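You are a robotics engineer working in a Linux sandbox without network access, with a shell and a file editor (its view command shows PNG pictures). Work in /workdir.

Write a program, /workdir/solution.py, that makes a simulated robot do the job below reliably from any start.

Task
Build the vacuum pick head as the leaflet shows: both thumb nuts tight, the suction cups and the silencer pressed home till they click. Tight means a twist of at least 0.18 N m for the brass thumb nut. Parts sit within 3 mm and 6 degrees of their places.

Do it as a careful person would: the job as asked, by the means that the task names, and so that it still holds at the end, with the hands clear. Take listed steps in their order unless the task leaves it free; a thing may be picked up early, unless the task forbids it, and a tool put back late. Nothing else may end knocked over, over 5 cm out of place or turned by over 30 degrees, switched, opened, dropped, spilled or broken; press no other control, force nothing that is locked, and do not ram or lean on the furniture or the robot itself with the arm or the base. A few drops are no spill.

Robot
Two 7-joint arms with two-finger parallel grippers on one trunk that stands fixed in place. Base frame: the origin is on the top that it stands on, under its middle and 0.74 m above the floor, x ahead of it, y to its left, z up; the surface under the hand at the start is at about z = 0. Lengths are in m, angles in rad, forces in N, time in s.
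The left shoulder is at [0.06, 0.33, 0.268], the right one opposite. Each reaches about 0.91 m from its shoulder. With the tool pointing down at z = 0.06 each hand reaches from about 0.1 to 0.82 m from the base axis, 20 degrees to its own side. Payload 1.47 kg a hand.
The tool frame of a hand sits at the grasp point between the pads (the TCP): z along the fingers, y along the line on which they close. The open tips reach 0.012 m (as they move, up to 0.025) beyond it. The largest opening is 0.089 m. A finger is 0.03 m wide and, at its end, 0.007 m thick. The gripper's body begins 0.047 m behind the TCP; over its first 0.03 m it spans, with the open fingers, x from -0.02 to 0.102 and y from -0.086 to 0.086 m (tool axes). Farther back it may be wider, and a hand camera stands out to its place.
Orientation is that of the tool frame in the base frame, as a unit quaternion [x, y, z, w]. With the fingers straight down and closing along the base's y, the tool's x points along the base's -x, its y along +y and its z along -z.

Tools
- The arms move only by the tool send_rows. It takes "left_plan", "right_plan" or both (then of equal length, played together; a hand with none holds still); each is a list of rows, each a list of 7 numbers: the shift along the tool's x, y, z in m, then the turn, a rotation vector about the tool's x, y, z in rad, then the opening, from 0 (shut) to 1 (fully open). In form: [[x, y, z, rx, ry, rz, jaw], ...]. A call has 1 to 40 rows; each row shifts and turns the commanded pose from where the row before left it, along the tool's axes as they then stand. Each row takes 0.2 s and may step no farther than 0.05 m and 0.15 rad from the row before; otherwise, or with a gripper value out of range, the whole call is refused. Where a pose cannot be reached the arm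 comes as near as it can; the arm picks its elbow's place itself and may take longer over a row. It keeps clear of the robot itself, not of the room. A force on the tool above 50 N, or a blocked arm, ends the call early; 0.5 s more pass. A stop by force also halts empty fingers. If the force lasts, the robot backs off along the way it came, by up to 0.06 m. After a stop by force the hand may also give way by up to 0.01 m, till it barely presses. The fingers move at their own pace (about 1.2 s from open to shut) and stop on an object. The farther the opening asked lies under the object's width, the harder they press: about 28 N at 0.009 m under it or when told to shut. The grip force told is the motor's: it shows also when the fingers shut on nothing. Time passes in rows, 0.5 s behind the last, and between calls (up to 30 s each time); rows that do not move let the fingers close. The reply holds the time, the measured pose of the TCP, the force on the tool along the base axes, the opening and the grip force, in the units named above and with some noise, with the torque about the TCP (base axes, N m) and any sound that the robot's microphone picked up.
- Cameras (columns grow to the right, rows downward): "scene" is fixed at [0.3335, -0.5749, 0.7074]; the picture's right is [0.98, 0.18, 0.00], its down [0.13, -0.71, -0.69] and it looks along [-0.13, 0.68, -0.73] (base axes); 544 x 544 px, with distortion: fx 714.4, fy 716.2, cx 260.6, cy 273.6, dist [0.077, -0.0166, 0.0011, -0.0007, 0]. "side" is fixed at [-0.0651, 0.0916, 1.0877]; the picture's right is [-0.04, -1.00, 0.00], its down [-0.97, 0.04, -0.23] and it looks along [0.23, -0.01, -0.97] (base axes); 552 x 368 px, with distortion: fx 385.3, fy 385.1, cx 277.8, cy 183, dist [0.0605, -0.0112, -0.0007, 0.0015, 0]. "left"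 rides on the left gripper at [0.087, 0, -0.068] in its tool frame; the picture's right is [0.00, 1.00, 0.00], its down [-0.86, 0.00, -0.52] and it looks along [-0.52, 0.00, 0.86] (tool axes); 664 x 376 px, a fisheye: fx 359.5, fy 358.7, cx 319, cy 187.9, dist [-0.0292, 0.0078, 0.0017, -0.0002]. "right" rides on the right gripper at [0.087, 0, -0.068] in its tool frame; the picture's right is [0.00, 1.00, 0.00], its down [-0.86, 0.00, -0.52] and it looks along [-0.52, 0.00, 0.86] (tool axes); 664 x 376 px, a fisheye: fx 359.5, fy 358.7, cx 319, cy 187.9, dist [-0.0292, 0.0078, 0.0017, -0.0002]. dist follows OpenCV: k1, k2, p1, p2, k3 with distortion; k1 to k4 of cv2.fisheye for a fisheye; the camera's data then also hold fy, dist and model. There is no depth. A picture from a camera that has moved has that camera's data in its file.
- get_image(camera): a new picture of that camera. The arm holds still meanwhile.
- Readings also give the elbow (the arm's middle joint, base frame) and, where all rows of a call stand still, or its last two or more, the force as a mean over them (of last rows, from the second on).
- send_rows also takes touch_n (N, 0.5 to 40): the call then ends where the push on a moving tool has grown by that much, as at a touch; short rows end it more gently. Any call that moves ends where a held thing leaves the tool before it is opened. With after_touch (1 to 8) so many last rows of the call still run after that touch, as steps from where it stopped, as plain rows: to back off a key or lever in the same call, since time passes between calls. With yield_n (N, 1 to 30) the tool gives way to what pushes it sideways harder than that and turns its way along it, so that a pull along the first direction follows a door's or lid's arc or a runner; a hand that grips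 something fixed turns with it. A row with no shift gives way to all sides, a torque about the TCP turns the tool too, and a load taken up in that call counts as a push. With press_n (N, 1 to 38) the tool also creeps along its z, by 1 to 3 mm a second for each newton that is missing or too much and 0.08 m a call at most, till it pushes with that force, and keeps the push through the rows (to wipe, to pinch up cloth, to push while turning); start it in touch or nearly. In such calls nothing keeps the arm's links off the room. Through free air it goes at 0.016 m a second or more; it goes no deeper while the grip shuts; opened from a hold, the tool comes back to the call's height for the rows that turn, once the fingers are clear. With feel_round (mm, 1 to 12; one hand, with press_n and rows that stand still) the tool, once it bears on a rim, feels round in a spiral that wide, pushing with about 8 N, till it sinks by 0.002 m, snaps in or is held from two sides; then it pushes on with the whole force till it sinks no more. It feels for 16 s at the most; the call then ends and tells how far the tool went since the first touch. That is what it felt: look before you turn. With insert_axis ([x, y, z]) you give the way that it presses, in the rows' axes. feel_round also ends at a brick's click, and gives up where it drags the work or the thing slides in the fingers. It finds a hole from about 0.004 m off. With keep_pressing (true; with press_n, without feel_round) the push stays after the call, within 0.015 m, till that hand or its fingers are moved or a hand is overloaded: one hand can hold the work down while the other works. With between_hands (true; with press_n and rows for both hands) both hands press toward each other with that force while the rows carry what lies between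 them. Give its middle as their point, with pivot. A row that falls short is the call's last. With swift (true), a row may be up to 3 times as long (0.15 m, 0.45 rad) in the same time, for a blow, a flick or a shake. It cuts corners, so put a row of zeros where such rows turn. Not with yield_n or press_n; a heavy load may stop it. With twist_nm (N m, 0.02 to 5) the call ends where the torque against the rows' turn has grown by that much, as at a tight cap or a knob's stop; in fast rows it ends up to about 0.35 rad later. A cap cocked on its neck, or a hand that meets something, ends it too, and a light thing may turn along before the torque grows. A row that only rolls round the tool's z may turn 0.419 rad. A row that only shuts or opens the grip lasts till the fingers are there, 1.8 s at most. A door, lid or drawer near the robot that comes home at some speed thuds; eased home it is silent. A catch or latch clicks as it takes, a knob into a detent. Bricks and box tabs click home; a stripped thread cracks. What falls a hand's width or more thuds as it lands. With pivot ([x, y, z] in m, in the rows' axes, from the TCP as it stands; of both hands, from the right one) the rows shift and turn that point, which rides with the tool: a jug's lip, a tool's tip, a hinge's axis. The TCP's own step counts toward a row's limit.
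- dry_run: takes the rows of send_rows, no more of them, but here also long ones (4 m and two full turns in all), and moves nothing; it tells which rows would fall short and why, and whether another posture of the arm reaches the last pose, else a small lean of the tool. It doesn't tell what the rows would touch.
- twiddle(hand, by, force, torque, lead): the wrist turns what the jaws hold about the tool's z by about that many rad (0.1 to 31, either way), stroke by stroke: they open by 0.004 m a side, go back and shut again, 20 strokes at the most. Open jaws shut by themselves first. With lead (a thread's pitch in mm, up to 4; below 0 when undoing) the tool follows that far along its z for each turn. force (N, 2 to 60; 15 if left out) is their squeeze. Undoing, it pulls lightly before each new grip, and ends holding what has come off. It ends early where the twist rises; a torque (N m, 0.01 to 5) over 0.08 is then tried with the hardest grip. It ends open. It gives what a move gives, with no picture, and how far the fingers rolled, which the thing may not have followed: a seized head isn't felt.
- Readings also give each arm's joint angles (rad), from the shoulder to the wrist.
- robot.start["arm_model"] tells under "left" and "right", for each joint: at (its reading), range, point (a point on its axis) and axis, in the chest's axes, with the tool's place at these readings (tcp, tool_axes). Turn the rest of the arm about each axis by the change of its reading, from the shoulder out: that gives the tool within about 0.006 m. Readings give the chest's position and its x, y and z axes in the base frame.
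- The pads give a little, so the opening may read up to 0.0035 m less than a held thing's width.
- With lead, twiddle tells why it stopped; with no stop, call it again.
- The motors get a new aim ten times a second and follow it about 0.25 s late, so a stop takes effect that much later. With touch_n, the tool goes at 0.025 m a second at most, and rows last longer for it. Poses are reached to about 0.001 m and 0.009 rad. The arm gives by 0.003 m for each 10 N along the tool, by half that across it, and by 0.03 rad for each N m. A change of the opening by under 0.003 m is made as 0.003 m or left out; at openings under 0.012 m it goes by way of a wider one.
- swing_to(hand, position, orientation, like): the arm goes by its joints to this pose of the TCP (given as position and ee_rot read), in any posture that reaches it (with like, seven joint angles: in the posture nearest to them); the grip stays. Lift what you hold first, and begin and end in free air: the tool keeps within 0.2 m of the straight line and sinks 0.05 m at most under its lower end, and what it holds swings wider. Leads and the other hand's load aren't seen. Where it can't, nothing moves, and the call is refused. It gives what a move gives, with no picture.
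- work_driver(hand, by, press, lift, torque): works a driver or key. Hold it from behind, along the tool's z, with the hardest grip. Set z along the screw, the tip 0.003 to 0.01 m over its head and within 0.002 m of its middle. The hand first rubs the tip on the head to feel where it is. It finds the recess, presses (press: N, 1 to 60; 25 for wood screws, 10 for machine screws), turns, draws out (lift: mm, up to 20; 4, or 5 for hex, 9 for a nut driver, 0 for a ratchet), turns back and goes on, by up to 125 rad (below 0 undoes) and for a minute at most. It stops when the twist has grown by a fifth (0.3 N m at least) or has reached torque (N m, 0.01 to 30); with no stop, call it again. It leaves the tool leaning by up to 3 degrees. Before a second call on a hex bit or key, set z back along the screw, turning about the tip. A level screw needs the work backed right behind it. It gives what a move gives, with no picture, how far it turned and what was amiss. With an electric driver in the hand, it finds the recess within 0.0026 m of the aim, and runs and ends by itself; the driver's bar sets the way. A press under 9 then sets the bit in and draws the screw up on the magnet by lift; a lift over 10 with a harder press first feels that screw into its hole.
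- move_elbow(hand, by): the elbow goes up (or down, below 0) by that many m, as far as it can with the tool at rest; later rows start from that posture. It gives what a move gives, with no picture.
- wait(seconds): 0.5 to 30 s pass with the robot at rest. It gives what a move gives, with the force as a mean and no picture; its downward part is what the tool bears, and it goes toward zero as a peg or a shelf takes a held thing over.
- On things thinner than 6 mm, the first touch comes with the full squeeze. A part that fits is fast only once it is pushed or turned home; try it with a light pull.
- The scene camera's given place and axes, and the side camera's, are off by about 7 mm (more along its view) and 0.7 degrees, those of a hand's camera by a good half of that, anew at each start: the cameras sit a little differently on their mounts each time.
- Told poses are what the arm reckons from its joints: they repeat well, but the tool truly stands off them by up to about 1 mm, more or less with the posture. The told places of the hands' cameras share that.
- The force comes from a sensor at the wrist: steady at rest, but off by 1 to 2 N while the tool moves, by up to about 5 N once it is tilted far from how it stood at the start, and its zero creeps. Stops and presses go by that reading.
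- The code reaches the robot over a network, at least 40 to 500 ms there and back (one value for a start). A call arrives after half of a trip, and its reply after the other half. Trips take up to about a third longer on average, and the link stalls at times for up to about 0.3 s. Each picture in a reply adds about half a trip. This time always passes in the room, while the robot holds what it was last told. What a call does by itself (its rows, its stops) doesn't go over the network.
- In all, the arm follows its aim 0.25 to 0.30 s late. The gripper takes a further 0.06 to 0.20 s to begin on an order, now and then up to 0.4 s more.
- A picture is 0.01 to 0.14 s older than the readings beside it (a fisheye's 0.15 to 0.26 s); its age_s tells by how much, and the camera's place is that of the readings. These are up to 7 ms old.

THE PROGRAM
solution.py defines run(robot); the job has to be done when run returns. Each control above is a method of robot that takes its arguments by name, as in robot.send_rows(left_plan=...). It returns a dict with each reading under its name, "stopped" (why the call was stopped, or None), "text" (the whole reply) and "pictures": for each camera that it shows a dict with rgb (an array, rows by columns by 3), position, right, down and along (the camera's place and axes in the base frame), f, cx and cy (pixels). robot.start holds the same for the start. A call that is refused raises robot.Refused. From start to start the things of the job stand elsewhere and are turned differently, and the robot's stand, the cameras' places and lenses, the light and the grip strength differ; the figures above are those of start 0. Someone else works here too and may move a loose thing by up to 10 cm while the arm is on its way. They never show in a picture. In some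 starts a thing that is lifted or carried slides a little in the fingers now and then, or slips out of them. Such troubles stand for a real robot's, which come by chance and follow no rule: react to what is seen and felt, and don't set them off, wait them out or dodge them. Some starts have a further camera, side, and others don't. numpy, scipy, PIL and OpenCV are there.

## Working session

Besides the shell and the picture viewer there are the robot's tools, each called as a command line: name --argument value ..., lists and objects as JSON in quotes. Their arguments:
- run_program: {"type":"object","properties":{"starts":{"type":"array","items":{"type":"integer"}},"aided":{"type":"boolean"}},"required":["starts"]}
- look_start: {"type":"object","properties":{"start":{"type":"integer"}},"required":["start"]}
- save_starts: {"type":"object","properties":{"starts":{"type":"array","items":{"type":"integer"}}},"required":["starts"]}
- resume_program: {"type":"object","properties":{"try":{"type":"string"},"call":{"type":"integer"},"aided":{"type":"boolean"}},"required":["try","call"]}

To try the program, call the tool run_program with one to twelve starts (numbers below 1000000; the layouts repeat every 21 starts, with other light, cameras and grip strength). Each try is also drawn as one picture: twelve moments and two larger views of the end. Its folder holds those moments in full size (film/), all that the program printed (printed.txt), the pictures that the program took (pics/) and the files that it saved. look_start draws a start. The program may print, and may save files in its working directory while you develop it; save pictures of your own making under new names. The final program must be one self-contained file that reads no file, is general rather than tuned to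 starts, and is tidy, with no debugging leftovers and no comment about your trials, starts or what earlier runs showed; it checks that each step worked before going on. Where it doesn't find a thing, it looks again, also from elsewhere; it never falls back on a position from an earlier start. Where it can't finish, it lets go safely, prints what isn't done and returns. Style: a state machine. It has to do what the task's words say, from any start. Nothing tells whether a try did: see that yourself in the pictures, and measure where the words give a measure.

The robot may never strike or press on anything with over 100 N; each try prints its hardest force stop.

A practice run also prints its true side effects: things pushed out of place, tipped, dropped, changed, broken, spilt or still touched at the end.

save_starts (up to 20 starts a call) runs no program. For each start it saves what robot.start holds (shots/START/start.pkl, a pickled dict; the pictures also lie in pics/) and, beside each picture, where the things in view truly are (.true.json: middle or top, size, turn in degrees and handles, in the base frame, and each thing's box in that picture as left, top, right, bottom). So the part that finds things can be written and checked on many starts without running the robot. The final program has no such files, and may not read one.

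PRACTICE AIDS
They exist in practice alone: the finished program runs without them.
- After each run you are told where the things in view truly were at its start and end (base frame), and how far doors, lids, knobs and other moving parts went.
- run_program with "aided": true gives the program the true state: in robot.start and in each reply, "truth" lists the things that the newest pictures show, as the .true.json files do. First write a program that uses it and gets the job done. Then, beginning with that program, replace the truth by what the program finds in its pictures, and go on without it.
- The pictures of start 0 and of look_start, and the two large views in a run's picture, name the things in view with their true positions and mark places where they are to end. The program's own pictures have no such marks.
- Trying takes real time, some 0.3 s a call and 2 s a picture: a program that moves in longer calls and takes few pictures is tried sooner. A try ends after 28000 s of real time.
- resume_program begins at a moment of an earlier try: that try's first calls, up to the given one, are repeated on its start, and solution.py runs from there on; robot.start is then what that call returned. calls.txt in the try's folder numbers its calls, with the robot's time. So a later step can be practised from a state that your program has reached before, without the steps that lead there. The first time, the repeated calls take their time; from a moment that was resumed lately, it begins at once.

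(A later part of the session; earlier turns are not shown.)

```bash
cd /workdir && cat dev/a_head.py dev/b_things.py
```

```text
import copy
import enum
import functools
import heapq
import itertools
from dataclasses import dataclass, field, replace

import cv2
import numpy as np
from scipy import ndimage
from scipy.spatial import ConvexHull, cKDTree
from scipy.spatial.transform import Rotation

HANDS = ("left", "right")
SIDE = {"left": -1.0, "right": 1.0}
OTHER = {"left": "right", "right": "left"}
UP = np.array([0.0, 0.0, 1.0])
rad = np.radians


class Trouble(Exception):
    """A step did not work; the state machine looks again and tries anew."""


# ---------------------------------------------------------------- geometry

def unit(v):
    return v / np.maximum(np.linalg.norm(v, axis=-1, keepdims=True), 1e-12)


def dot(a, b):
    return np.sum(a * b, axis=-1)


def wrap(angle):
    return (angle + np.pi) % (2 * np.pi) - np.pi


def pose(shift=(0, 0, 0), turn=(0, 0, 0)):
    """4 x 4 pose (or a stack of them) from a shift and a rotation vector."""
    shift, turn = np.broadcast_arrays(np.asarray(shift, float), np.asarray(turn, float))
    out = np.zeros(shift.shape[:-1] + (4, 4))
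    turns = Rotation.from_rotvec(turn.reshape(-1, 3).copy()).as_matrix()
    out[..., :3, :3] = turns.reshape(shift.shape[:-1] + (3, 3))
    out[..., :3, 3] = shift
    out[..., 3, 3] = 1
    return out


def about(axis, angle):
    """Pose (or a stack) that turns about the x, y or z axis: 0, 1 or 2."""
    return pose(turn=np.asarray(angle, float)[..., None] * np.eye(3)[axis])


def inverse(frame):
    return np.linalg.inv(frame)


def carry(frame, points):
    """Points given in a frame (or a stack of frames), in its parent frame."""
    points = np.asarray(points, float)
    if points.ndim == 1:
        return frame[..., :3, :3] @ points + frame[..., :3, 3]
    return points @ np.swapaxes(frame[..., :3, :3], -1, -2) + frame[..., None, :3, 3]


def shifted(frame, by):
    out = np.array(frame)
    out[..., :3, 3] += by
    return out


def distance(one, other):
    return np.linalg.norm(one[:3, 3] - other[:3, 3])


def turn_of(frame):
    return Rotation.from_matrix(frame[..., :3, :3]).as_rotvec()


def yaw_of(frame):
    return np.arctan2(frame[..., 1, 0], frame[..., 0, 0])


def lean_of(frame):
    """Angle between a tool's z and straight down."""
    return np.arccos(np.clip(-frame[..., 2, 2], -1, 1))


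def flat(x, y, yaw=0.0, z=0.0):
    return pose((x, y, z), (0, 0, yaw))


POINTING_DOWN = about(0, np.pi)


def tool_at(point, yaw, lean=0.0):
    """Tool pose with its x toward yaw; a positive lean tips its z that way too."""
    return shifted(about(2, yaw) @ POINTING_DOWN @ about(1, lean), point)


# -------------------------------------------------------------------- arms
# The left arm mirrors the right one. Links are given for the folded right arm.

SHOULDER = np.array([0.06, -0.33, 0.268])
JOINT_POINTS = np.array([[0, 0, 0], [0, 0, 0], [0, 0, .293], [.0525, 0, .293],
                         [.13, 0, -.0495], [.13, 0, -.0495], [.206, 0, -.1465]])
JOINT_AXES = np.array([[0, 0, 1], [0, 1, 0], [0, 0, 1], [0, 1, 0],
                       [0, 0, -1], [0, 1, 0], [0, 0, -1]], float)
JOINT_ZERO = np.array([0, 0, 0, np.pi, 0, 0, 0])
FOLDED_TOOL = pose((.206, 0, -.2965)) @ POINTING_DOWN
WRIST_BACK, WRIST_OUT = 0.247, 0.076
UPPER_ARM, FOREARM = np.hypot(.0525, .293), np.hypot(.0775, .3425)
UPPER_BEND, FORE_BEND = np.arctan2(.0525, .293), np.arctan2(.0775, .3425)
LINKS = [(0, (0, 0, -.25), (0, 0, -.1), .048), (1, (0, 0, -.1), (0, 0, 0), .048),
         (1, (0, 0, 0), (0, .07, 0), .048), (2, (0, .08, 0), (0, .08, .118), .046),
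         (2, (0, .08, .118), (0, 0, .118), .046), (2, (0, 0, .118), (0, 0, .2), .044),
         (3, (0, 0, .2), (.0525, 0, .293), .044), (4, (.0525, -.07, .293), (.13, -.07, .213), .042),
         (4, (.13, -.07, .213), (.13, 0, .15), .042), (5, (.13, 0, .15), (.13, .05, -.0495), .042),
         (6, (.13, 0, -.0495), (.206, 0, -.0495), .042), (6, (.206, 0, -.0495), (.206, 0, -.14), .041)]


def beads(start, end, radius, gap=0.03):
    """A capsule as a row of spheres (x, y, z, radius)."""
    count = int(np.ceil(np.linalg.norm(np.subtract(end, start)) / gap)) + 1
    return np.c_[np.linspace(start, end, count), np.full(count, radius)]


LINK_BEADS = [np.vstack([beads(a, b, r) for n, a, b, r in LINKS if n == link]) for link in range(7)]
BEAD_LINK = np.concatenate([np.full(len(b), n) for n, b in enumerate(LINK_BEADS)])


def base_of(hand):
    return SHOULDER[:2] * [1, SIDE[hand]]


def mirrored(hand, tool):
    flip = np.array([1, SIDE[hand], 1, 1])
    return tool * flip * flip[:, None]


def link_frames(joints):
    """Poses of the right arm's links at these joint angles (one set or a stack)."""
    joints = np.asarray(joints, float) - JOINT_ZERO
    frames = [np.broadcast_to(pose(SHOULDER), joints.shape[:-1] + (4, 4))]
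    for n, point in enumerate(JOINT_POINTS):
        frames.append(frames[-1] @ pose(point, joints[..., n, None] * JOINT_AXES[n]) @ pose(-point))
    return frames


def arm_at(hand, joints):
    """The tool's pose, and spheres that cover the arm's links."""
    frames = link_frames(joints)
    spheres = np.concatenate([place_beads(f, b) for f, b in zip(frames, LINK_BEADS)], axis=-2)
    return mirrored(hand, frames[7] @ FOLDED_TOOL), spheres * [1, SIDE[hand], 1, 1]


def place_beads(frame, spheres):
    centres = carry(frame, spheres[:, :3])
    return np.concatenate([centres, np.broadcast_to(spheres[:, 3:], centres.shape[:-1] + (1,))], -1)


def posture(hand, tool):
    """Elbow-up joint angles for tool poses, and how far (rad) they stay from the joints' ends."""
    tool = mirrored(hand, tool)
    along = tool[..., :3, 2]
    head = tool[..., :3, 3] - WRIST_BACK * along - SHOULDER
    forearm = unit(head * [1, 1, 0]) - 0.5 * UP
    outward = np.zeros_like(head)
    for _ in range(14):
        aim = unit(forearm - dot(forearm, along)[..., None] * along)
        outward = unit(0.4 * outward + 0.6 * aim)
        wrist = head - WRIST_OUT * outward
        heading = unit(wrist * [1, 1, 0])
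        reach = np.linalg.norm(wrist, axis=-1)
        at_shoulder = np.arccos(np.clip(
            (UPPER_ARM ** 2 + reach ** 2 - FOREARM ** 2) / (2 * UPPER_ARM * reach), -1, 1))
        at_elbow = np.arccos(np.clip(
            (UPPER_ARM ** 2 + FOREARM ** 2 - reach ** 2) / (2 * UPPER_ARM * FOREARM), -1, 1))
        q2 = np.arccos(wrist[..., 2] / reach) - at_shoulder - UPPER_BEND
        q4 = np.pi - at_elbow + UPPER_BEND + FORE_BEND
        forearm = np.sin(q2 + q4)[..., None] * heading + np.cos(q2 + q4)[..., None] * UP
    across, hinge = np.cross(UP, heading), np.cross(outward, along)
    q1 = np.arctan2(heading[..., 1], heading[..., 0])
    q5 = np.arctan2(dot(np.cross(across, hinge), forearm), dot(across, hinge))
    q6 = np.arccos(np.clip(dot(forearm, along), -1, 1))
    q7 = np.arctan2(dot(np.cross(outward, tool[..., :3, 0]), along), dot(outward, tool[..., :3, 0]))
    room = np.min([2.6 - abs(q1), q2 + 1.9, 3.14 - q4, q4 - 0.75, 2.2 - abs(q5), q6 - 0.2,
                   3.0 - q6, 2.95 - abs(q7), 0.4 - 4 * np.linalg.norm(aim - outward, axis=-1)], axis=0)
    return np.stack([q1, q2, 0 * q1, q4, q5, q6, q7], -1), room


def around_base(hand, radius, heading, height, lean=0.0):
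    """Tool pose at a heading from the arm's base (positive: inward), the camera on its far side."""
    point = SHOULDER * [1, 1, 0] + [radius * np.cos(heading), radius * np.sin(heading), height]
    return mirrored(hand, tool_at(point, heading, lean))


# -------------------------------------------------------------------- hand

WIDEST, HALF_FINGER = 0.0888, 0.015
BODY_BEADS = np.vstack([
    beads((0, -.016, -.095), (0, .016, -.095), .038), beads((0, -.008, -.13), (0, .008, -.13), .04),
    beads((0, -.035, -.07), (0, .035, -.07), .02), beads((.035, 0, -.13), (.08, 0, -.08), .012, .015),
    [[.088, 0, -.07, .023], [-.044, 0, -.11, .023]]])
POST_BEADS = np.vstack([[[0, 0, .01, .047], [0, 0, .04, .045]],
                        beads((-.08, 0, .1), (.045, 0, .1), .024, .015),
                        beads((-.02, 0, .1), (-.15, 0, .7), .022, .025)])


def tip(opening):
    """How far the finger tips stand beyond the TCP."""
    return np.sqrt(0.055 ** 2 - (opening / 2 - 0.009) ** 2) - 0.0309


def finger_beads(opening):
    """Spheres that cover both fingers, in the tool's frame."""
    finger = [(x, .0035, -back, .0035) for x in np.linspace(-.0115, .0115, 5) for back in (.0035, .009, .015)]
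    finger += [(x, .006, -back, .006) for x in (-.009, 0, .009) for back in (.024, .033, .042)]
    finger += [(-.005, .013, -.05, .012), (.005, .013, -.05, .012), (0, .022, -.067, .02)]
    finger = np.array(finger) + [0, opening / 2, tip(opening), 0]
    return np.vstack([finger, finger * [1, -1, 1, 1]])


def base_beads(hand):
    """Spheres that cover the flange and the plugs at an arm's foot."""
    turns = np.linspace(0, 2 * np.pi, 24, endpoint=False)
    flange = np.c_[.053 * np.cos(turns), .053 * np.sin(turns), 0 * turns + .004, 0 * turns + .011]
    return np.vstack([flange, beads((-.05, 0, .03), (-.085, 0, .03), .025, .02)]) + [*base_of(hand), 0, 0]


# ------------------------------------------------------------------ things
# A thing's frame lies in the middle of its underside, with x along its length.

STUDS, MIDDLE, PORT = (-0.1215, 0.0725), -0.0245, 0.1215
BARBS = (-0.05, -0.025, 0.0, 0.025, 0.05)


def block(x, y, half_x, half_y, low, high, corner=0.0):
    """A box with round corners: its pose, and its half sizes with the corners' radius."""
    return pose((x, y, (low + high) / 2)), (half_x, half_y, (high - low) / 2, corner)


def pillar(x, radius, low, high):
    return block(x, 0, radius, radius, low, high, radius)


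def circle(x, radius, z, count=24):
    turns = (np.arange(count) + 0.5) * 2 * np.pi / count
    return np.c_[x + radius * np.sin(turns), radius * np.cos(turns), np.full(count, z)]


def lathe(x, profile):
    """Points on a turned shape, from pairs of height and radius."""
    return np.vstack([circle(x, radius, z) for z, radius in profile])


@dataclass
class Rim:
    """Edges across which a colour's channel falls; where a side shows, they lie lower by sink."""
    colour: str
    points: np.ndarray
    along: np.ndarray
    outward: np.ndarray
    sink: float = 0.0
    side: float = 0.0  # 1 if it shows only from above, -1 if only from below


def border(colour, frame, half_x, half_y, hole=False, sink=0.0):
    """The rim of a rectangle that lies in a frame's xy plane."""
    rows = []
    for axis, length, offset in ((0, half_x, half_y), (1, half_y, half_x)):
        along, outward = np.eye(3)[axis], np.eye(3)[1 - axis]
        steps = np.linspace(-1, 1, int(np.clip(length / 0.004, 5, 26))) * (length - 0.002)
        rows += [(step * along + side * offset * outward, along, side * outward)
                 for side in (1, -1) for step in steps]
    points, along, outward = np.swapaxes(rows, 0, 1) @ frame[:3, :3].T
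    return Rim(colour, points + frame[:3, 3], along, -outward if hole else outward, sink)


def bore(colour, x, radius, z, side=1):
    outward = circle(0, 1.0, 0.0, 12)
    return Rim(colour, outward * radius + [x, 0, z], np.cross(UP, outward), -outward, side=side)


def patches(colour, *boxes):
    """Rectangles (x, y, half sizes) of one colour with bare table round them, as seen from above."""
    return [(paint, x, y, half_x + grow, half_y + grow)
            for paint, grow in (("table", 0.013), (None, 0.004), (colour, -0.001))
            for x, y, half_x, half_y in boxes]


@dataclass(eq=False)
class Kind:
    name: str
    colour: str
    solids: list
    rims: list = ()     # edges to match in pictures
    knobs: list = ()    # colours and point clouds whose outlines are matched
    face: list = ()     # coloured rectangles to search for; round parts have none
    waist: float = 0.0  # height on which the pads are centred
    levels: list = ()   # heights to which the finger tips may come down, the best first

    def __post_init__(self):
        self.round = not self.face
        for frame, size in self.solids[:1]:
            self.half_length, self.width, self.top = size[0], 2 * size[1], frame[2, 3] + size[2]


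def lifted(z, x=0.0):
    return pose((x, 0, z))


MANIFOLD = Kind(
    "manifold", "dark",
    [block(0, 0, .137, .024, 0, .024)] + [pillar(x, .004, .024, .048) for x in STUDS],
    rims=[border("dark", lifted(.024), .1372, .024, sink=.024), bore("blue", PORT, .004, .024)],
    knobs=[("blue", circle(PORT, .0072, .024))],
    face=patches("dark", (0, 0, .137, .024)) + [("blue", PORT, 0, .005, .005)], waist=.016, levels=[.006])
BARE_POCKET = Kind("pocket", "dark", [], rims=[border("pale", lifted(.024, MIDDLE), .062, .012, hole=True)])
BARE_STUDS = Kind("studs", "pale", [],
                  knobs=[("pale", lathe(x, [(.036, .0038), (.047, .0038), (.048, .003)])) for x in STUDS])
FILTER = Kind(
    "filter", "pale", [block(0, 0, .061, .011, 0, .013)],
    rims=[border("pale", lifted(.0125), .0607, .0107)],
    face=patches("pale", (0, 0, .061, .011)), waist=.011, levels=[.0065])
GASKET = Kind(
    "gasket", "red", [block(0, 0, .113, .024, 0, .004)],
    rims=[border("pale", lifted(.004), .113, .024), border("pale", lifted(.004), .064, .0125, hole=True),
          bore("pale", -.097, .0045, .004), bore("pale", .097, .0045, .004)],
    face=patches("red", (0, 0, .113, .024)) + [(None, 0, 0, .066, .015)], waist=.003, levels=[-.001])
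PLATE = Kind(
    "cup plate", "pale", [block(0, 0, .113, .024, 0, .008)] + [pillar(x, .005, .008, .02) for x in BARBS],
    rims=[border("pale", lifted(.008), .113, .024),
          bore("pale", -.097, .0045, .008), bore("pale", .097, .0045, .008)],
    knobs=[("gold", np.vstack([circle(0, .006, z, 6)[:, [1, 0, 2]] + [x, 0, 0] for z in (.008, .012)]
                              + [circle(x, .0023, .02, 12)])) for x in BARBS],
    face=patches("pale", (0, 0, .113, .024)) + [("gold", x, 0, .004, .004) for x in BARBS],
    waist=.006, levels=[.001])
NUT = Kind(
    "thumb nut", "gold", [pillar(0, .014, 0, .016)],
    rims=[bore("pale", 0, .004, .016), bore("pale", 0, .004, 0, side=-1)],
    knobs=[("gold", lathe(0, [(.005, .0138), (.016, .0138)]))], waist=.012, levels=[.003, .008])
CUP = Kind(
    "suction cup", "blue", [pillar(0, .0075, 0, .025)],
    knobs=[("blue", lathe(0, [(0, .0067), (.0137, .0075), (.025, .0075)]))],
    waist=.019, levels=[.006, .012, .017])
SILENCER = Kind(
    "silencer", "gold", [pillar(0, .0076, .008, .039), pillar(0, .004, 0, .008)],
    knobs=[("gold", lathe(0, [(.0125, .0074), (.038, .0074), (.039, .0064)]))],
    waist=.03, levels=[.017, .026])
BOARD = Kind(
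    "peg board", "pale", [block(0, 0, .135, .025, 0, .016), block(0, 0, .11, .002, .016, .021)],
    rims=[border("pale", lifted(.016), .135, .025)], face=patches("pale", (0, 0, .135, .025)))
REST = Kind(
    "plate rest", "pale",
    [block(x, 0, .005, .08, 0, .014) for x in (-.078, .078)] + [block(0, 0, .073, .007, 0, .006)],
    rims=[border("pale", lifted(.014, x), .005, .08) for x in (-.078, .078)]
    + [border("pale", lifted(.006), .073, .007)],
    face=patches("pale", (-.078, 0, .005, .08), (.078, 0, .005, .08), (0, 0, .073, .007)))
SHEET = pose((0, -.018, .133), (rad(59.5), 0, 0))
EASEL = Kind(
    "leaflet", "pale", [block(0, 0, .21, .0965, 0, .004), (SHEET @ lifted(-.05), (.21, .154, .05, 0))],
    rims=[border("pale", SHEET, .21, .153)],
    face=[("table", 0, -.1, .235, .025), (None, 0, 0, .214, .1), ("pale", 0, -.07, .21, .025)])
WALL = Kind("wall", "pale", [block(0, 0, .01, 1.5, 0, .38)])
FLAT_KINDS = (EASEL, GASKET, MANIFOLD, PLATE, BOARD, FILTER, REST)
PARTS = (MANIFOLD, FILTER, GASKET, PLATE, NUT, CUP, SILENCER)


@dataclass(eq=False)
class Seat:
    """A part's place along the manifold, and the heights of its underside on the way there."""
    name: str
    kind: Kind
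    x: float
    entry: float  # where it meets the manifold if it is off centre
    sunk: float   # how deep the hand brings it before it is let go, pressed or turned
    home: float

    @property
    def place(self):
        return lifted(self.home, self.x)


SEATS = ([Seat("filter in its pocket", FILTER, MIDDLE, .024, .0175, .0145),
          Seat("gasket over the studs", GASKET, MIDDLE, .048, .024, .024),
          Seat("cup plate over the studs", PLATE, MIDDLE, .048, .028, .028)]
         + [Seat(f"thumb nut {n + 1} tight", NUT, x, .048, .0434, .036) for n, x in enumerate(STUDS)]
         + [Seat(f"suction cup {n + 1} clicked home", CUP, MIDDLE + x, .048, .0402, .0402)
            for n, x in enumerate(BARBS)]
         + [Seat("silencer clicked home", SILENCER, PORT, .024, .017, .016)])


@dataclass(eq=False)
class Thing:
    kind: Kind
    frame: np.ndarray
    seen_from: float = 1.0                       # distance of the best look at it
    fresh: bool = False                          # whether the newest picture placed it
    fitted: dict = field(default_factory=dict)   # seats that are taken, with the height of each part

    def members(self):
        """Its own kind and those of the parts on it, each with its place in the thing's frame."""
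        return [(self.kind, np.eye(4))] + [(seat.kind, lifted(z, seat.x)) for seat, z in self.fitted.items()]

    def features(self):
        """The members whose edges show in pictures."""
        kinds = {seat.kind for seat in self.fitted}
        bare = [kind for kind, cover in ((BARE_POCKET, FILTER), (BARE_STUDS, GASKET))
                if self.kind is MANIFOLD and cover not in kinds]
        own, *parts = self.members()
        return ([own] + [(kind, np.eye(4)) for kind in bare]
                + [(kind, place) for kind, place in parts if PLATE not in kinds or kind not in (FILTER, GASKET)])

    def placed(self):
        return [(kind, self.frame @ place) for kind, place in self.members()]

    @property
    def middle(self):
        return carry(self.frame, (0, 0, self.kind.top / 2))

    def beads(self):
        """Spheres along its solids' edges, in its own frame."""
        out = []
        for kind, place in self.members():
            for frame, (half_x, half_y, half_z, corner) in kind.solids:
                radius = min(half_y, half_z)
                counts = np.ceil((np.array([half_x, half_y, half_z]) - radius) / max(radius, 0.006)) + 1
                spans = [np.linspace(radius - half, half - radius, int(min(count, 12)))
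                         for half, count in zip((half_x, half_y, half_z), counts)]
                points = np.array(list(itertools.product(*spans)))
                points = points[np.hypot(*points[:, :2].T) <= (corner or 1)]
                out.append(np.c_[carry(place @ frame, points), np.full(len(points), radius)])
        return np.vstack(out)


def resting(kind, quarters):
    """A part's frame over the point below its middle, tipped by so many quarter turns."""
    tipped = about(1, quarters * np.pi / 2)
    return lifted(np.abs(tipped[2, :3]) @ (kind.width, 0, kind.top) / 2) @ tipped @ lifted(-kind.top / 2)


def attitude(thing):
    """Whether it stands (0), lies (1) or stands on its head (2)."""
    return int(round(np.arccos(np.clip(thing.frame[2, 2], -1, 1)) / (np.pi / 2)))


def aslant(thing):
    """Whether a flat thing leans on something with one of its long edges."""
    return not thing.kind.round and abs(thing.frame[2, 1]) > 0.14


def stance(thing):
    """The frame below its middle over which the fingers come down."""
    if aslant(thing):
        roll = np.arctan2(thing.frame[2, 1], thing.frame[2, 2])
        return shifted(thing.frame @ about(0, -roll), -thing.kind.width / 2 * abs(np.sin(roll)) * UP)
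    return thing.frame @ inverse(resting(thing.kind, attitude(thing)))


class Solids:
    """The bodies of some things, for distances and lines of sight."""
    FACES = unit(np.array([[1, 0, 0], [0, 1, 0], [0, 0, 1], [1, 1, 0], [1, -1, 0]], float))

    def __init__(self, members):
        self.solids = [(inverse(frame @ place), np.array(size))
                       for kind, frame in members for place, size in kind.solids]

    @classmethod
    def of(cls, things):
        return cls([member for thing in things for member in thing.placed()])

    def __add__(self, other):
        both = Solids([])
        both.solids = self.solids + other.solids
        return both

    def distance(self, points, enough=0.08):
        """Distance of points from the nearest body, negative inside, and at most enough."""
        spread = points.reshape(-1, 3)
        out = np.full(len(spread), enough)
        for into, size in self.solids:
            centre = -into[:3, :3].T @ into[:3, 3]
            span = np.abs(into[:3, :3].T) @ size[:3] + enough
            near = np.flatnonzero(np.abs(spread[:, 1] - centre[1]) < span[1])
            near = near[np.all(np.abs(spread[near] - centre) < span, axis=1)]
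            x, y, z = (np.abs(carry(into, spread[near])) - size[:3] + size[3] * np.array([1, 1, 0])).T
            side = np.hypot(np.maximum(x, 0), np.maximum(y, 0)) + np.minimum(np.maximum(x, y), 0) - size[3]
            gap = np.hypot(np.maximum(side, 0), np.maximum(z, 0)) + np.minimum(np.maximum(side, z), 0)
            out[near] = np.minimum(out[near], gap)
        return out.reshape(points.shape[:-1])

    def depth(self, eye, rays):
        """How far rays from an eye run till they meet a body."""
        spread = rays.reshape(-1, 3)
        out = np.full(len(spread), np.inf)
        for into, size in self.solids:
            start = carry(into, eye)
            near = np.flatnonzero((spread @ (start @ into[:3, :3])) ** 2 > start @ start - size[:3] @ size[:3])
            if len(near):
                half = np.r_[size[:3], [(size[0] + size[1] - 2 * size[3]) / np.sqrt(2) + size[3]] * 2]
                start, slope = self.FACES @ start, spread[near] @ (self.FACES @ into[:3, :3]).T + 1e-9
                one, other = (-half - start) / slope, (half - start) / slope
                enter, leave = np.minimum(one, other).max(-1), np.maximum(one, other).min(-1)
                out[near] = np.minimum(out[near], np.where((enter < leave) & (enter > 0), enter, np.inf))
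        return out.reshape(rays.shape[:-1])
```

```bash
cd /workdir && cat dev/d_plan.py
```

```text
# ------------------------------------------------------------ planning ways

FIXED_BEADS = np.vstack([POST_BEADS, base_beads("left"), base_beads("right")])
NO_LOAD = np.zeros((0, 4))
ROOMY, HIGH = 0.02, 0.33


def parked(hand):
    return around_base(hand, 0.38, rad(-130), 0.4)


def arm_beads(hand, joints):
    """Spheres that cover an arm and its hand."""
    tool, links = arm_at(hand, joints)
    return np.vstack([links, place_beads(tool, BODY_BEADS), place_beads(tool, finger_beads(WIDEST / 2))])


class Space:
    """What one arm has to keep clear of: the table, some things and the rest of the robot."""

    def __init__(self, hand, things, other_joints):
        self.hand, self.solids = hand, Solids.of(things)
        robot = np.vstack([FIXED_BEADS, arm_beads(OTHER[hand], other_joints)])
        self.tree, self.radii = cKDTree(robot[:, :3]), np.r_[robot[:, 3], 0]

    def room(self, points, enough):
        """Distance of points from the things and from the rest of the robot."""
        far, index = self.tree.query(points, 2, distance_upper_bound=enough + 0.05)
        return np.minimum(self.solids.distance(points, enough), np.min(far - self.radii[index], axis=-1))

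    def gap(self, joints, opening, load=NO_LOAD, low=False):
        """The room to spare for each set of joint angles; with low, the fingers may be at the table."""
        tools, links = arm_at(self.hand, joints)
        groups = [(place_beads(tools, np.vstack([finger_beads(opening), load])), 0.001, 0.004),
                  (place_beads(tools, BODY_BEADS), 0.007, 0.015), (links[:, BEAD_LINK > 2], 0.012, 0.015)]
        gaps = [np.full(len(tools), ROOMY)]
        for spheres, from_things, from_robot in groups:
            centres, radii = spheres[..., :3], spheres[..., 3]
            enough = radii.max() + from_things + ROOMY
            gaps.append(np.min(self.solids.distance(centres, enough) - radii, axis=1) - from_things)
            far, index = self.tree.query(centres, 2, distance_upper_bound=enough + 0.05)
            gaps.append(np.min(np.min(far - self.radii[index], axis=2) - radii, axis=1) - from_robot)
            if not low or spheres is not groups[0][0]:
                gaps.append(np.min(centres[..., 2] - radii, axis=1) - from_things)
        front = np.concatenate([groups[0][0][:, ::4], groups[1][0], links[:, BEAD_LINK == 6]], axis=1)[:, :, None]
        back = links[:, None, BEAD_LINK < 3]
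        apart = np.linalg.norm(front[..., :3] - back[..., :3], axis=-1) - front[..., 3] - back[..., 3]
        return np.min(gaps + [apart.min(axis=(1, 2)) - 0.015], axis=0)

    def free(self, start, end, opening, load, margin):
        """Whether a swing keeps its distance; near its ends it need be no roomier than they are."""
        count = int(np.abs(end - start).max() / 0.06) + 3
        way = np.linspace(start, end, count)
        gaps = self.gap(way, opening, load)
        steps = np.linalg.norm(np.diff(arm_at(self.hand, way)[0][:, :3, 3], axis=0), axis=1)
        gone = np.r_[0, np.cumsum(steps)]
        needed = np.minimum(gaps[0] + 0.1 * gone, max(gaps[-1], 0) + 0.1 * (gone[-1] - gone))
        return np.all(gaps >= np.minimum(needed, margin) - 0.002)

    def route(self, start, goal, opening, load=NO_LOAD):
        """The quickest chain of swings from joint angles to a tool pose, as joint angles."""
        stops = []
        for tool in (arm_at(self.hand, start)[0], goal):
            outward = np.r_[tool[:2, 3] - base_of(self.hand), 0]
            inward = unit(outward) * np.clip(np.linalg.norm(outward), 0.3, 0.45) - outward
            stops += [shifted(tool, pull * inward + max(rise, 0) * UP)
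                      for pull, rise in ((0, 0.07), (1, 0.07), (0, HIGH - tool[2, 3]), (1, HIGH - tool[2, 3]))]
        stops += [around_base(self.hand, 0.33, heading, HIGH) for heading in rad([-100, -50, 0, 45, 85])]
        joints, room = posture(self.hand, np.array([goal] + stops))
        nodes = np.vstack([joints[0], start, joints[1:][room[1:] > 0]])
        for margin in (ROOMY, 0.01, 0.003):
            queue, done = [(0.0, 0.0, [1])], set()
            while queue:
                _, spent, chain = heapq.heappop(queue)
                last = chain[-1]
                if last in done or (done and not self.free(nodes[chain[-2]], nodes[last], opening, load, margin)):
                    continue
                if last == 0:
                    return [piece for a, b in zip(chain, chain[1:]) for piece in self.pieces(nodes[a], nodes[b])]
                done.add(last)
                for n in set(range(len(nodes))) - done:
                    cost = spent + 1 + np.abs(nodes[n] - nodes[last]).max()
                    heapq.heappush(queue, (cost + np.abs(nodes[n] - nodes[0]).max() + (n > 0), cost, chain + [n]))
        raise Trouble("there is no free way for the arm")

    def pieces(self, start, end):
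        """A swing, halved till each piece stays near its straight line."""
        points = arm_at(self.hand, np.linspace(start, end, 13))[0][:, :3, 3]
        bulge = np.linalg.norm(points - np.linspace(points[0], points[-1], 13), axis=1).max()
        if bulge < 0.16 and points[:, 2].min() > min(points[0, 2], points[-1, 2]) - 0.035:
            return [end]
        return self.pieces(start, (start + end) / 2) + self.pieces((start + end) / 2, end)


# --------------------------------------------------------- planning errands

YAWS = rad(np.arange(0, 360, 15))
HALF_TURNS = about(2, [0, np.pi])
LEANS = rad([0, 15, -15, 30, -30, 45, 60])
RISE, BACK = 0.045, 0.04  # the hand hovers so far above its work, and so far back along the fingers
LIFT = 0.02               # a part leaves and meets the table straight up and down over this height
PLAY = 0.016              # the open fingers stand so much wider than a part
NUT_TIP = 7 / 6           # quarter turns from upright at which an overturned nut drops onto its rim
SPOTS = np.dstack(np.mgrid[-0.1:0.62:0.02, -0.84:0.85:0.02, 0:1][:, :, :, 0]).reshape(-1, 3)


def withdrawn(tool, rise=RISE, back=BACK):
    return shifted(tool @ lifted(-back), rise * UP)


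def alike(one, other):
    """Whether two tool poses are so near that what was seen from one holds for the other."""
    change = inverse(one) @ other
    return np.linalg.norm(change[:3, 3]) < 0.03 and np.linalg.norm(turn_of(change)) < 0.4


def lowest_corner(tool, width):
    """Height of the lowest corner of fingers that are shut on a width."""
    x, y, z, height = np.moveaxis(tool[..., 2, :], -1, 0)
    return height + tip(width) * z - HALF_FINGER * abs(x) - (width / 2 + 0.007) * abs(y)


def above(tool, kind, level):
    """A tool pose, raised if need be till the fingers that hold a kind are above a level."""
    return shifted(tool, np.maximum(level - lowest_corner(tool, kind.width), 0)[..., None] * UP)


def grasp(kind, lean, x, level):
    """The tool's pose over a stance, with the fingers' lowest corner at x and at a level."""
    return tool_at((x, 0, level), 0, lean) @ pose((np.copysign(HALF_FINGER, lean), 0, -tip(kind.width)))


def tipping_grasp(kind):
    """The grasp on a lying part with which its far end can be stood on the table."""
    return grasp(kind, rad(60), kind.top / 2 - 0.0165, 0.001)


def centred_grasp(kind, lean, shift, level, waist):
    rise, slope = max(waist - level, 0.002), np.tan(abs(lean)) + 1e-9
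    ahead = min(rise / slope, 2 * HALF_FINGER / np.cos(lean) - rise * slope)
    return grasp(kind, lean, shift - np.copysign(1, lean) * (ahead - rise * slope) / 2, level)


def upright_grasp(kind):
    return centred_grasp(kind, 0.0, 0.0, max(kind.levels[0], 0.0), kind.waist)


def grasps(thing):
    """The ways to take a thing, the best first: a cost, an opening and the tool's pose over its stance."""
    kind, quarters = thing.kind, attitude(thing) * thing.kind.round
    levels, waist = ([0.001], kind.width / 2) if quarters == 1 else (kind.levels, kind.waist)
    levels = levels[:1] if quarters else levels
    shifts = [0, 0.028, -0.028] if kind in (FILTER, GASKET) else [0, 0.012, -0.012] if kind is PLATE else [0]
    out = [(2 * abs(lean) + 0.4 * n + 15 * abs(shift), centred_grasp(kind, lean, shift, level, waist))
           for lean in LEANS for n, level in enumerate(levels) for shift in shifts]
    if quarters == 1 or (quarters and kind is not NUT):
        out.append((0.0, resting(kind, quarters) @ inverse(resting(kind, 1)) @ tipping_grasp(kind)))
    return sorted(((cost + toll, kind.width + play, tool) for cost, tool in out
                   for toll, play in ((0, PLAY), (0.6, 0.007))), key=lambda way: way[0])


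def spins_of(kind):
    return about(2, YAWS) if kind.round else HALF_TURNS


def frames_at(points, yaws):
    return shifted(np.tile(about(2, yaws), (len(points), 1, 1)), np.repeat(points, len(yaws), axis=0))


def apart(thing, other):
    spheres = place_beads(other.frame, other.beads())
    return np.min(Solids.of([thing]).distance(spheres[:, :3]) - spheres[:, 3])


def spread(frames, costs, count, step):
    """The indices of the cheapest frames that differ from each other."""
    costs, out = np.array(costs, float), []
    while len(out) < count and np.isfinite(costs).any():
        out.append(np.argmin(costs))
        unlike = (frames - frames[out[-1]])[:, :2] * [0.1, 0, 0, 1]
        costs[np.linalg.norm(unlike, axis=(1, 2)) < step] = np.inf
    return out


@dataclass
class Errand:
    """One part to be taken by one hand to its seat or, with no seat, to a free spot."""
    hand: str
    thing: Thing
    opening: float
    pick: np.ndarray            # the tool's pose as it grips
    hold: np.ndarray            # the part's frame in the tool's
    target: np.ndarray = None   # the part's frame where it is left
    seat: Seat = None
    cost: float = 0.0

    @property
    def place(self):
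        return self.target @ inverse(self.hold)


class Planner:
    """Chooses errands and places to look from, by what is known of the table."""

    def __init__(self, world, arm):
        self.world, self.arm = world, arm
        self.failures = []  # hands and tool poses that have let it down
        self.bed = None     # the manifold's frame, once that has been found fit for the work

    def space(self, hand, things):
        walls = [Thing(WALL, flat(easel.middle[0] + np.copysign(0.135, easel.middle[0]), 0))
                 for easel in self.world.of_kind(EASEL)]
        return Space(hand, things + walls, posture(OTHER[hand], parked(OTHER[hand]))[0])

    def toll(self, space, tools, opening, way=((0, 0),), load=NO_LOAD):
        """What it costs to bring the hand to each pose by a way of rises and retreats; inf if it can't."""
        costs, snug = np.zeros(len(tools)), np.zeros(len(tools))
        for rise, back in way:
            live = np.flatnonzero(np.isfinite(costs))
            joints, room = posture(space.hand, withdrawn(tools[live], rise, back))
            costs[live[room <= 0]] = np.inf
            live, joints, room = live[room > 0], joints[room > 0], room[room > 0]
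            if not len(live):
                return costs
            gap = space.gap(joints, opening, load, low=True)
            snug[live] = np.max([snug[live], 1.5 - 375 * gap, 0.3 - 20 * gap, 1 - 8 * room], axis=0)
            costs[live[gap < 0]] = np.inf
        if space.hand == self.arm.hand:
            costs[live] += 0.2 * np.minimum(np.abs(joints - self.arm.joints).max(axis=1) ** 0.5 * 2, 4)
        else:
            costs += 1.5
        for hand, failed in self.failures:
            unlike = np.linalg.norm((tools - failed)[:, :3] * [0.07, 0, 0.07, 1], axis=(1, 2))
            costs += 3.0 * (hand == space.hand) * np.maximum(1 - unlike / 0.06, 0)
        overhang = -self.world.inland(place_beads(tools, BODY_BEADS)).min(axis=1)
        return costs + snug + 20 * np.maximum(overhang, 0)

    def work_toll(self, space, tools, kind, opening, seat=None):
        """The same for poses in which the fingers take or leave a part, on a seat or elsewhere."""
        costs, live = np.full(len(tools), np.inf), lowest_corner(tools, kind.width) > -0.002
        if seat:
            tools = above(tools, kind, MANIFOLD.top + 0.002)
            live &= lean_of(tools) < (0.06 if kind is NUT else 0.6)
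        if live.any():
            way = [(0, 0), (0, BACK / 2), (0, BACK), (RISE if seat else LIFT, 0), (RISE, BACK)]
            costs[live] = self.toll(space, tools[live], opening, way, finger_beads(kind.width))
        return costs

    def picks(self, thing, hand, opening, over):
        """Errands that take a thing in one grasp: the best, or one for each hold that comes of it."""
        spins = HALF_TURNS if attitude(thing) == 1 else spins_of(thing.kind)
        tools = above(stance(thing) @ spins @ over, thing.kind, 0.0006)
        holds = inverse(tools) @ thing.frame
        if (Solids([(thing.kind, holds[0])]).distance(BODY_BEADS[:, :3]) - BODY_BEADS[:, 3]).min() < 0.004:
            return []
        costs = self.work_toll(self.space(hand, self.world.without(thing)), tools, thing.kind, opening)
        return [Errand(hand, thing, opening, tools[n], holds[n], cost=costs[n])
                for n in np.argsort(costs)[:2 if spins is HALF_TURNS else 1] if np.isfinite(costs[n])]

    def deliver(self, errand, targets, costs, seat=None):
        """An errand completed by the cheapest of some targets; its cost is inf if its hold allows none."""
        if not len(targets):
            return replace(errand, cost=np.inf)
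        space = self.space(errand.hand, self.world.without(errand.thing))
        costs = costs + self.work_toll(space, targets @ inverse(errand.hold), errand.thing.kind, errand.opening, seat)
        return replace(errand, target=targets[np.argmin(costs)], seat=seat, cost=errand.cost + costs.min())

    def errand(self, thing, offer, seat=None):
        """The cheapest errand that brings a thing to a target that is on offer for its hand, or None."""
        best, limit, offer = None, np.inf, functools.cache(offer)
        for cost, opening, over in grasps(thing):
            for hand in sorted(HANDS, key=lambda hand: hand != self.arm.hand):
                least = cost + (0.5 if hand == self.arm.hand else 3.0)
                for pick in self.picks(thing, hand, opening, over) if least < limit else []:
                    if cost + pick.cost + np.min(offer(hand)[1], initial=np.inf) < limit:
                        errand = self.deliver(replace(pick, cost=cost + pick.cost), *offer(hand), seat)
                        if errand.cost < limit:
                            best, limit = errand, errand.cost
        return best

    def ease(self, hand, points):
        """How freely an upright hand works at some points of the table, from 0 (not at all) to 1."""
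        space = self.space(hand, self.world.of_kind(EASEL))
        radius = np.linalg.norm(points[..., :2] - base_of(hand), axis=-1)
        room = np.minimum(*(space.room(points * [1, 1, 0] + z * UP, 0.13) for z in (0.12, 0.22)))
        return np.clip(np.min([(radius - .21) / .06, (.71 - radius) / .1, (room - .05) / .08], axis=0), 0, 1)

    def clearance(self, kind, frames, things):
        """The free room round a kind in each of some frames on the table."""
        half = kind.half_length - kind.width / 2
        points = carry(frames, beads((-half, 0, 0.008), (half, 0, 0.008), 0, 0.035)[:, :3])
        room = np.minimum(self.space(HANDS[0], things).room(points, 0.08), self.world.inland(points) - 0.02)
        return room.min(axis=-1) - kind.width / 2

    def free_targets(self, thing, hand, bed):
        """Frames with costs where a hand may leave a part, handy for its seat on a manifold in the frame bed."""
        kind, others, spins = thing.kind, self.world.without(thing), spins_of(thing.kind)
        place = carry(bed, (next((seat.x for seat in SEATS if seat.kind is kind), 0), 0, 0))
        wanted = {taker: self.ease(taker, place) + 0.001 for taker in HANDS}
        worth = self.ease(hand, SPOTS) * np.max([self.ease(taker, SPOTS) * wanted[taker] for taker in HANDS], axis=0)
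        yaws = YAWS[:1 if kind.round else 12]
        frames, worth = frames_at(SPOTS[worth > 0], yaws), np.repeat(worth[worth > 0], len(yaws))
        room = self.clearance(kind, frames, others + [Thing(MANIFOLD, bed)] * (kind is not MANIFOLD))
        costs = (np.where(room > 0.006, 40 * np.maximum(0.04 - room, 0), np.inf) - np.log(worth)
                 + 2 * np.linalg.norm(frames[:, :3, 3] - thing.middle, axis=1))
        chosen = spread(frames, costs, 7, 0.07)
        frames, costs = (frames[chosen, None] @ spins).reshape(-1, 4, 4), np.repeat(costs[chosen], len(spins))

        def onward(over):
            return np.array([self.work_toll(self.space(taker, others), frames @ over, kind, kind.width + PLAY)
                             for taker in HANDS])

        taking = onward(upright_grasp(kind)) - np.log([[wanted[taker]] for taker in HANDS])
        upright = costs + np.repeat(taking.reshape(2, -1, len(spins)).min(axis=(0, 2)), len(spins))
        if aslant(thing):
            return frames @ inverse(stance(thing)) @ thing.frame, upright
        if not attitude(thing):
            return frames, upright
        lying = costs + 4 + onward(HALF_TURNS[1] @ tipping_grasp(kind)).min(axis=0)
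        tips = (0, NUT_TIP if kind is NUT and attitude(thing) == 2 else 1, 2)
        return (np.vstack([frames @ resting(kind, quarters) for quarters in tips[:attitude(thing) + 1]]),
                np.concatenate([upright, lying, costs + 14][:attitude(thing) + 1]))

    def put_aside(self, thing, bed):
        """An errand that takes a part to a free spot, or else makes room round it; None if there is none."""
        near = sorted(self.world.loose(thing), key=lambda other: apart(thing, other))
        for part in self.riders(thing) or [thing] + [other for other in near if apart(thing, other) < 0.05]:
            errand = not self.riders(part) and self.errand(part, lambda hand: self.free_targets(part, hand, bed))
            if errand:
                return errand
        return None

    def riders(self, thing):
        return [other for other in self.world.loose(thing)
                if other.middle[2] > thing.middle[2] + 0.004 and apart(thing, other) < 0.002]

    def beds(self, manifold, seats):
        """Frames in which the manifold could be worked on, the best first; its present one may be among them."""
        loose = self.world.loose(manifold)
        fixed = self.world.without(manifold, *loose)
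        frames = frames_at(SPOTS[np.max([self.ease(hand, SPOTS) for hand in HANDS], axis=0) > 0], YAWS)
        room = self.clearance(MANIFOLD, frames, fixed)
        frames, room = np.vstack([manifold.frame[None], frames[room > 0.008]]), np.r_[1, room[room > 0.008]]
        eases = {x: np.array([self.ease(hand, carry(frames, (x, 0, 0))) for hand in HANDS])
                 for x in {0.0} | {seat.x for seat in seats}}

        def handling(thing, x):
            radii = np.linalg.norm(thing.middle[:2] - [base_of(hand) for hand in HANDS], axis=1)
            handed_over = 4.0 * (abs(radii - 0.46) > 0.28)[:, None]
            return np.min(np.where(eases[x] > 0, 1.5 * (1 - eases[x]), np.inf) + handed_over, axis=0)

        costs = 4 + handling(manifold, 0.0) + 2 * np.linalg.norm(frames[:, :3, 3] - manifold.middle, axis=1)
        costs += 60 * np.maximum(0.035 - room, 0)
        for thing in loose:
            spheres = place_beads(thing.frame, thing.beads())[::3 if thing.kind is GASKET else 1]
            local = np.abs((spheres[:, :3] - frames[:, None, :3, 3]) @ frames[:, :3, :2]) - [.137, .024]
            room = np.min(np.linalg.norm(np.maximum(local, 0), axis=-1) - spheres[:, 3], axis=1)
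            costs += np.where(room < 0.012, 4.5, 50 * np.maximum(0.035 - room, 0))
        costs[0] = 0
        for seat in seats:
            parts = self.world.of_kind(seat.kind) or [manifold]
            costs += handling(parts[SEATS.index(seat) % len(parts)], seat.x)
        return (frames[n] for n in spread(frames, costs, 16, 0.05) if self.workable(frames[n], seats, fixed))

    def workable(self, frame, seats, things):
        """Whether some hand can put a part on each of these seats of a manifold in this frame."""
        for seat in seats:
            built = Thing(MANIFOLD, frame, fitted={done: done.home for done in SEATS[:SEATS.index(seat)]})
            tools, opening = frame @ seat.place @ spins_of(seat.kind) @ upright_grasp(seat.kind), seat.kind.width + PLAY
            if all(np.isinf(self.work_toll(self.space(hand, things + [built]), tools, seat.kind, opening, seat).min())
                   for hand in HANDS):
                return False
        return True

    def bedding(self, manifold, seats):
        """The next errand toward a good place for the manifold, or None if it lies in one."""
        if self.bed is not None and np.abs(self.bed - manifold.frame).max() < 0.03:
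            return None
        beds = []
        for frame in self.beds(manifold, seats):
            beds.append(frame)
            if np.array_equal(frame, manifold.frame):
                self.bed = frame
                return None
            in_way = [thing for thing in self.world.loose(manifold) if apart(Thing(MANIFOLD, frame), thing) < 0.012]
            in_way += self.riders(manifold)
            errand = (self.put_aside(in_way[0], frame) if in_way
                      else self.errand(manifold, lambda hand: (frame[None], 0.0)))
            if errand:
                return errand
        errand = beds and self.put_aside(manifold, beds[0])
        if not errand:
            raise Trouble("there is no way to bring the manifold to a place fit for the work")
        return errand

    def toward(self, seat, manifold):
        """The next errand toward filling a seat, or toward finishing the part that is on it."""
        def to_seat(part):
            return self.errand(part, lambda hand: (manifold.frame @ seat.place @ spins_of(seat.kind), 0.0), seat)

        parts = sorted(self.world.of_kind(seat.kind), key=lambda part: distance(part.frame, self.arm.tool))
        errands = []
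        if seat in manifold.fitted:
            height, parts = manifold.fitted.pop(seat), []
            errands = [to_seat(Thing(seat.kind, manifold.frame @ lifted(height, seat.x), fresh=manifold.fresh))]
            manifold.fitted[seat] = height
        for part in [] if self.riders(manifold) else parts:
            if not (attitude(part) or aslant(part) or self.riders(part)):
                errands.append(to_seat(part))
                if errands[-1] and errands[-1].hand == self.arm.hand and errands[-1].cost < 4:
                    break
        if any(errands):
            return min(filter(None, errands), key=lambda errand: errand.cost)
        for part in self.riders(manifold) or parts:
            errand = self.put_aside(part, manifold.frame)
            if errand:
                return errand
        self.bed = None
        raise Trouble(f"there is no way to bring a {seat.kind.name} to its seat")

    def renewed(self, errand, manifold):
        """An errand whose part is in the hand, with its target checked or chosen anew."""
        errand, seat, options = replace(errand, cost=0.0), errand.seat, []
        if seat and manifold and not self.riders(manifold):
            options = [self.deliver(errand, manifold.frame @ seat.place @ spins_of(seat.kind), 0.0, seat)]
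        elif not seat and errand.target is not None:
            spot = stance(Thing(errand.thing.kind, errand.target))
            if self.clearance(errand.thing.kind, spot, self.world.things) > 0.003:
                options = [self.deliver(errand, errand.target[None], 0.0)]
        if not options or np.isinf(options[0].cost):
            bed = manifold.frame if manifold else errand.thing.frame
            options = [self.deliver(errand, *self.free_targets(errand.thing, errand.hand, bed))]
        if np.isinf(options[0].cost):
            raise Trouble(f"there is no place to leave the {errand.thing.kind.name}")
        return options[0]

    def lookout(self, errand):
        """The pose from which to look at a target: to one side of it if the part would hide it."""
        hover = withdrawn(errand.place)
        if errand.thing.kind.round:
            return hover
        tools = hover @ pose([(0, 0.076, 0), (0, -0.076, 0), (0, 0, 0)])
        load = place_beads(errand.hold, errand.thing.beads())
        space = self.space(errand.hand, self.world.things)
        return tools[np.argmin(self.toll(space, tools, errand.thing.kind.width, load=load) + [0, 0, 10])]

    def vantage(self, point, distance):
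        """A hand and a tool pose from which its camera has a clear view of a point; None if there is none."""
        tools = np.vstack([tool_at(point, YAWS, lean) @ lifted(-distance) for lean in rad([0, 20, -20, 40])])
        eyes, costs = carry(tools, MOUNT[:3, 3]), []
        for hand in HANDS:
            space = self.space(hand, self.world.things)
            hidden = space.room(np.linspace(eyes, 0.8 * point + 0.2 * eyes, 8), 0.02).min(axis=0) < 0.005
            costs.append(self.toll(space, tools, WIDEST) + np.where(hidden, np.inf, 2 * lean_of(tools)))
        hand, best = np.unravel_index(np.argmin(costs), np.shape(costs))
        return (HANDS[hand], tools[best]) if np.isfinite(costs[hand][best]) else None

    def leads(self, kind):
        """Points at which a missing kind may be found, each with the distance to look from."""
        world = self.world
        centre = world.lost_at.get(kind, self.arm.tool[:3, 3])
        points = SPOTS[(world.inland(SPOTS) > 0.01) & (self.space(self.arm.hand, world.of_kind(EASEL)).room(SPOTS, 0.02) > 0.01)]
        points = points[np.argsort(np.linalg.norm(points - centre, axis=1))][::3] + 0.01 * UP
        suspects = [thing for thing in world.loose() if kind.round and thing.kind.round and thing.seen_from > 0.3]
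        suspects.sort(key=lambda thing: (thing.kind.colour != kind.colour, -thing.seen_from))
        return ([(centre, 0.2)] * (kind in world.lost_at) + [(thing.middle, 0.11) for thing in suspects]
                + [(point, far) for far in (0.26, 0.15) for point in points])

    def stroke(self, arm, opening):
        """The wrist's angles between which the hand can roll where it stands."""
        angles = np.arange(-2.8, 2.81, 0.1)
        joints = np.c_[np.tile(arm.joints[:6], (len(angles), 1)), SIDE[arm.hand] * angles]
        blocked = angles[self.space(arm.hand, self.world.things).gap(joints, opening) < 0.001]
        return (min(arm.wrist, max(blocked[blocked < arm.wrist], default=-2.9) + 0.1),
                max(arm.wrist, min(blocked[blocked > arm.wrist], default=2.9) - 0.1))
```

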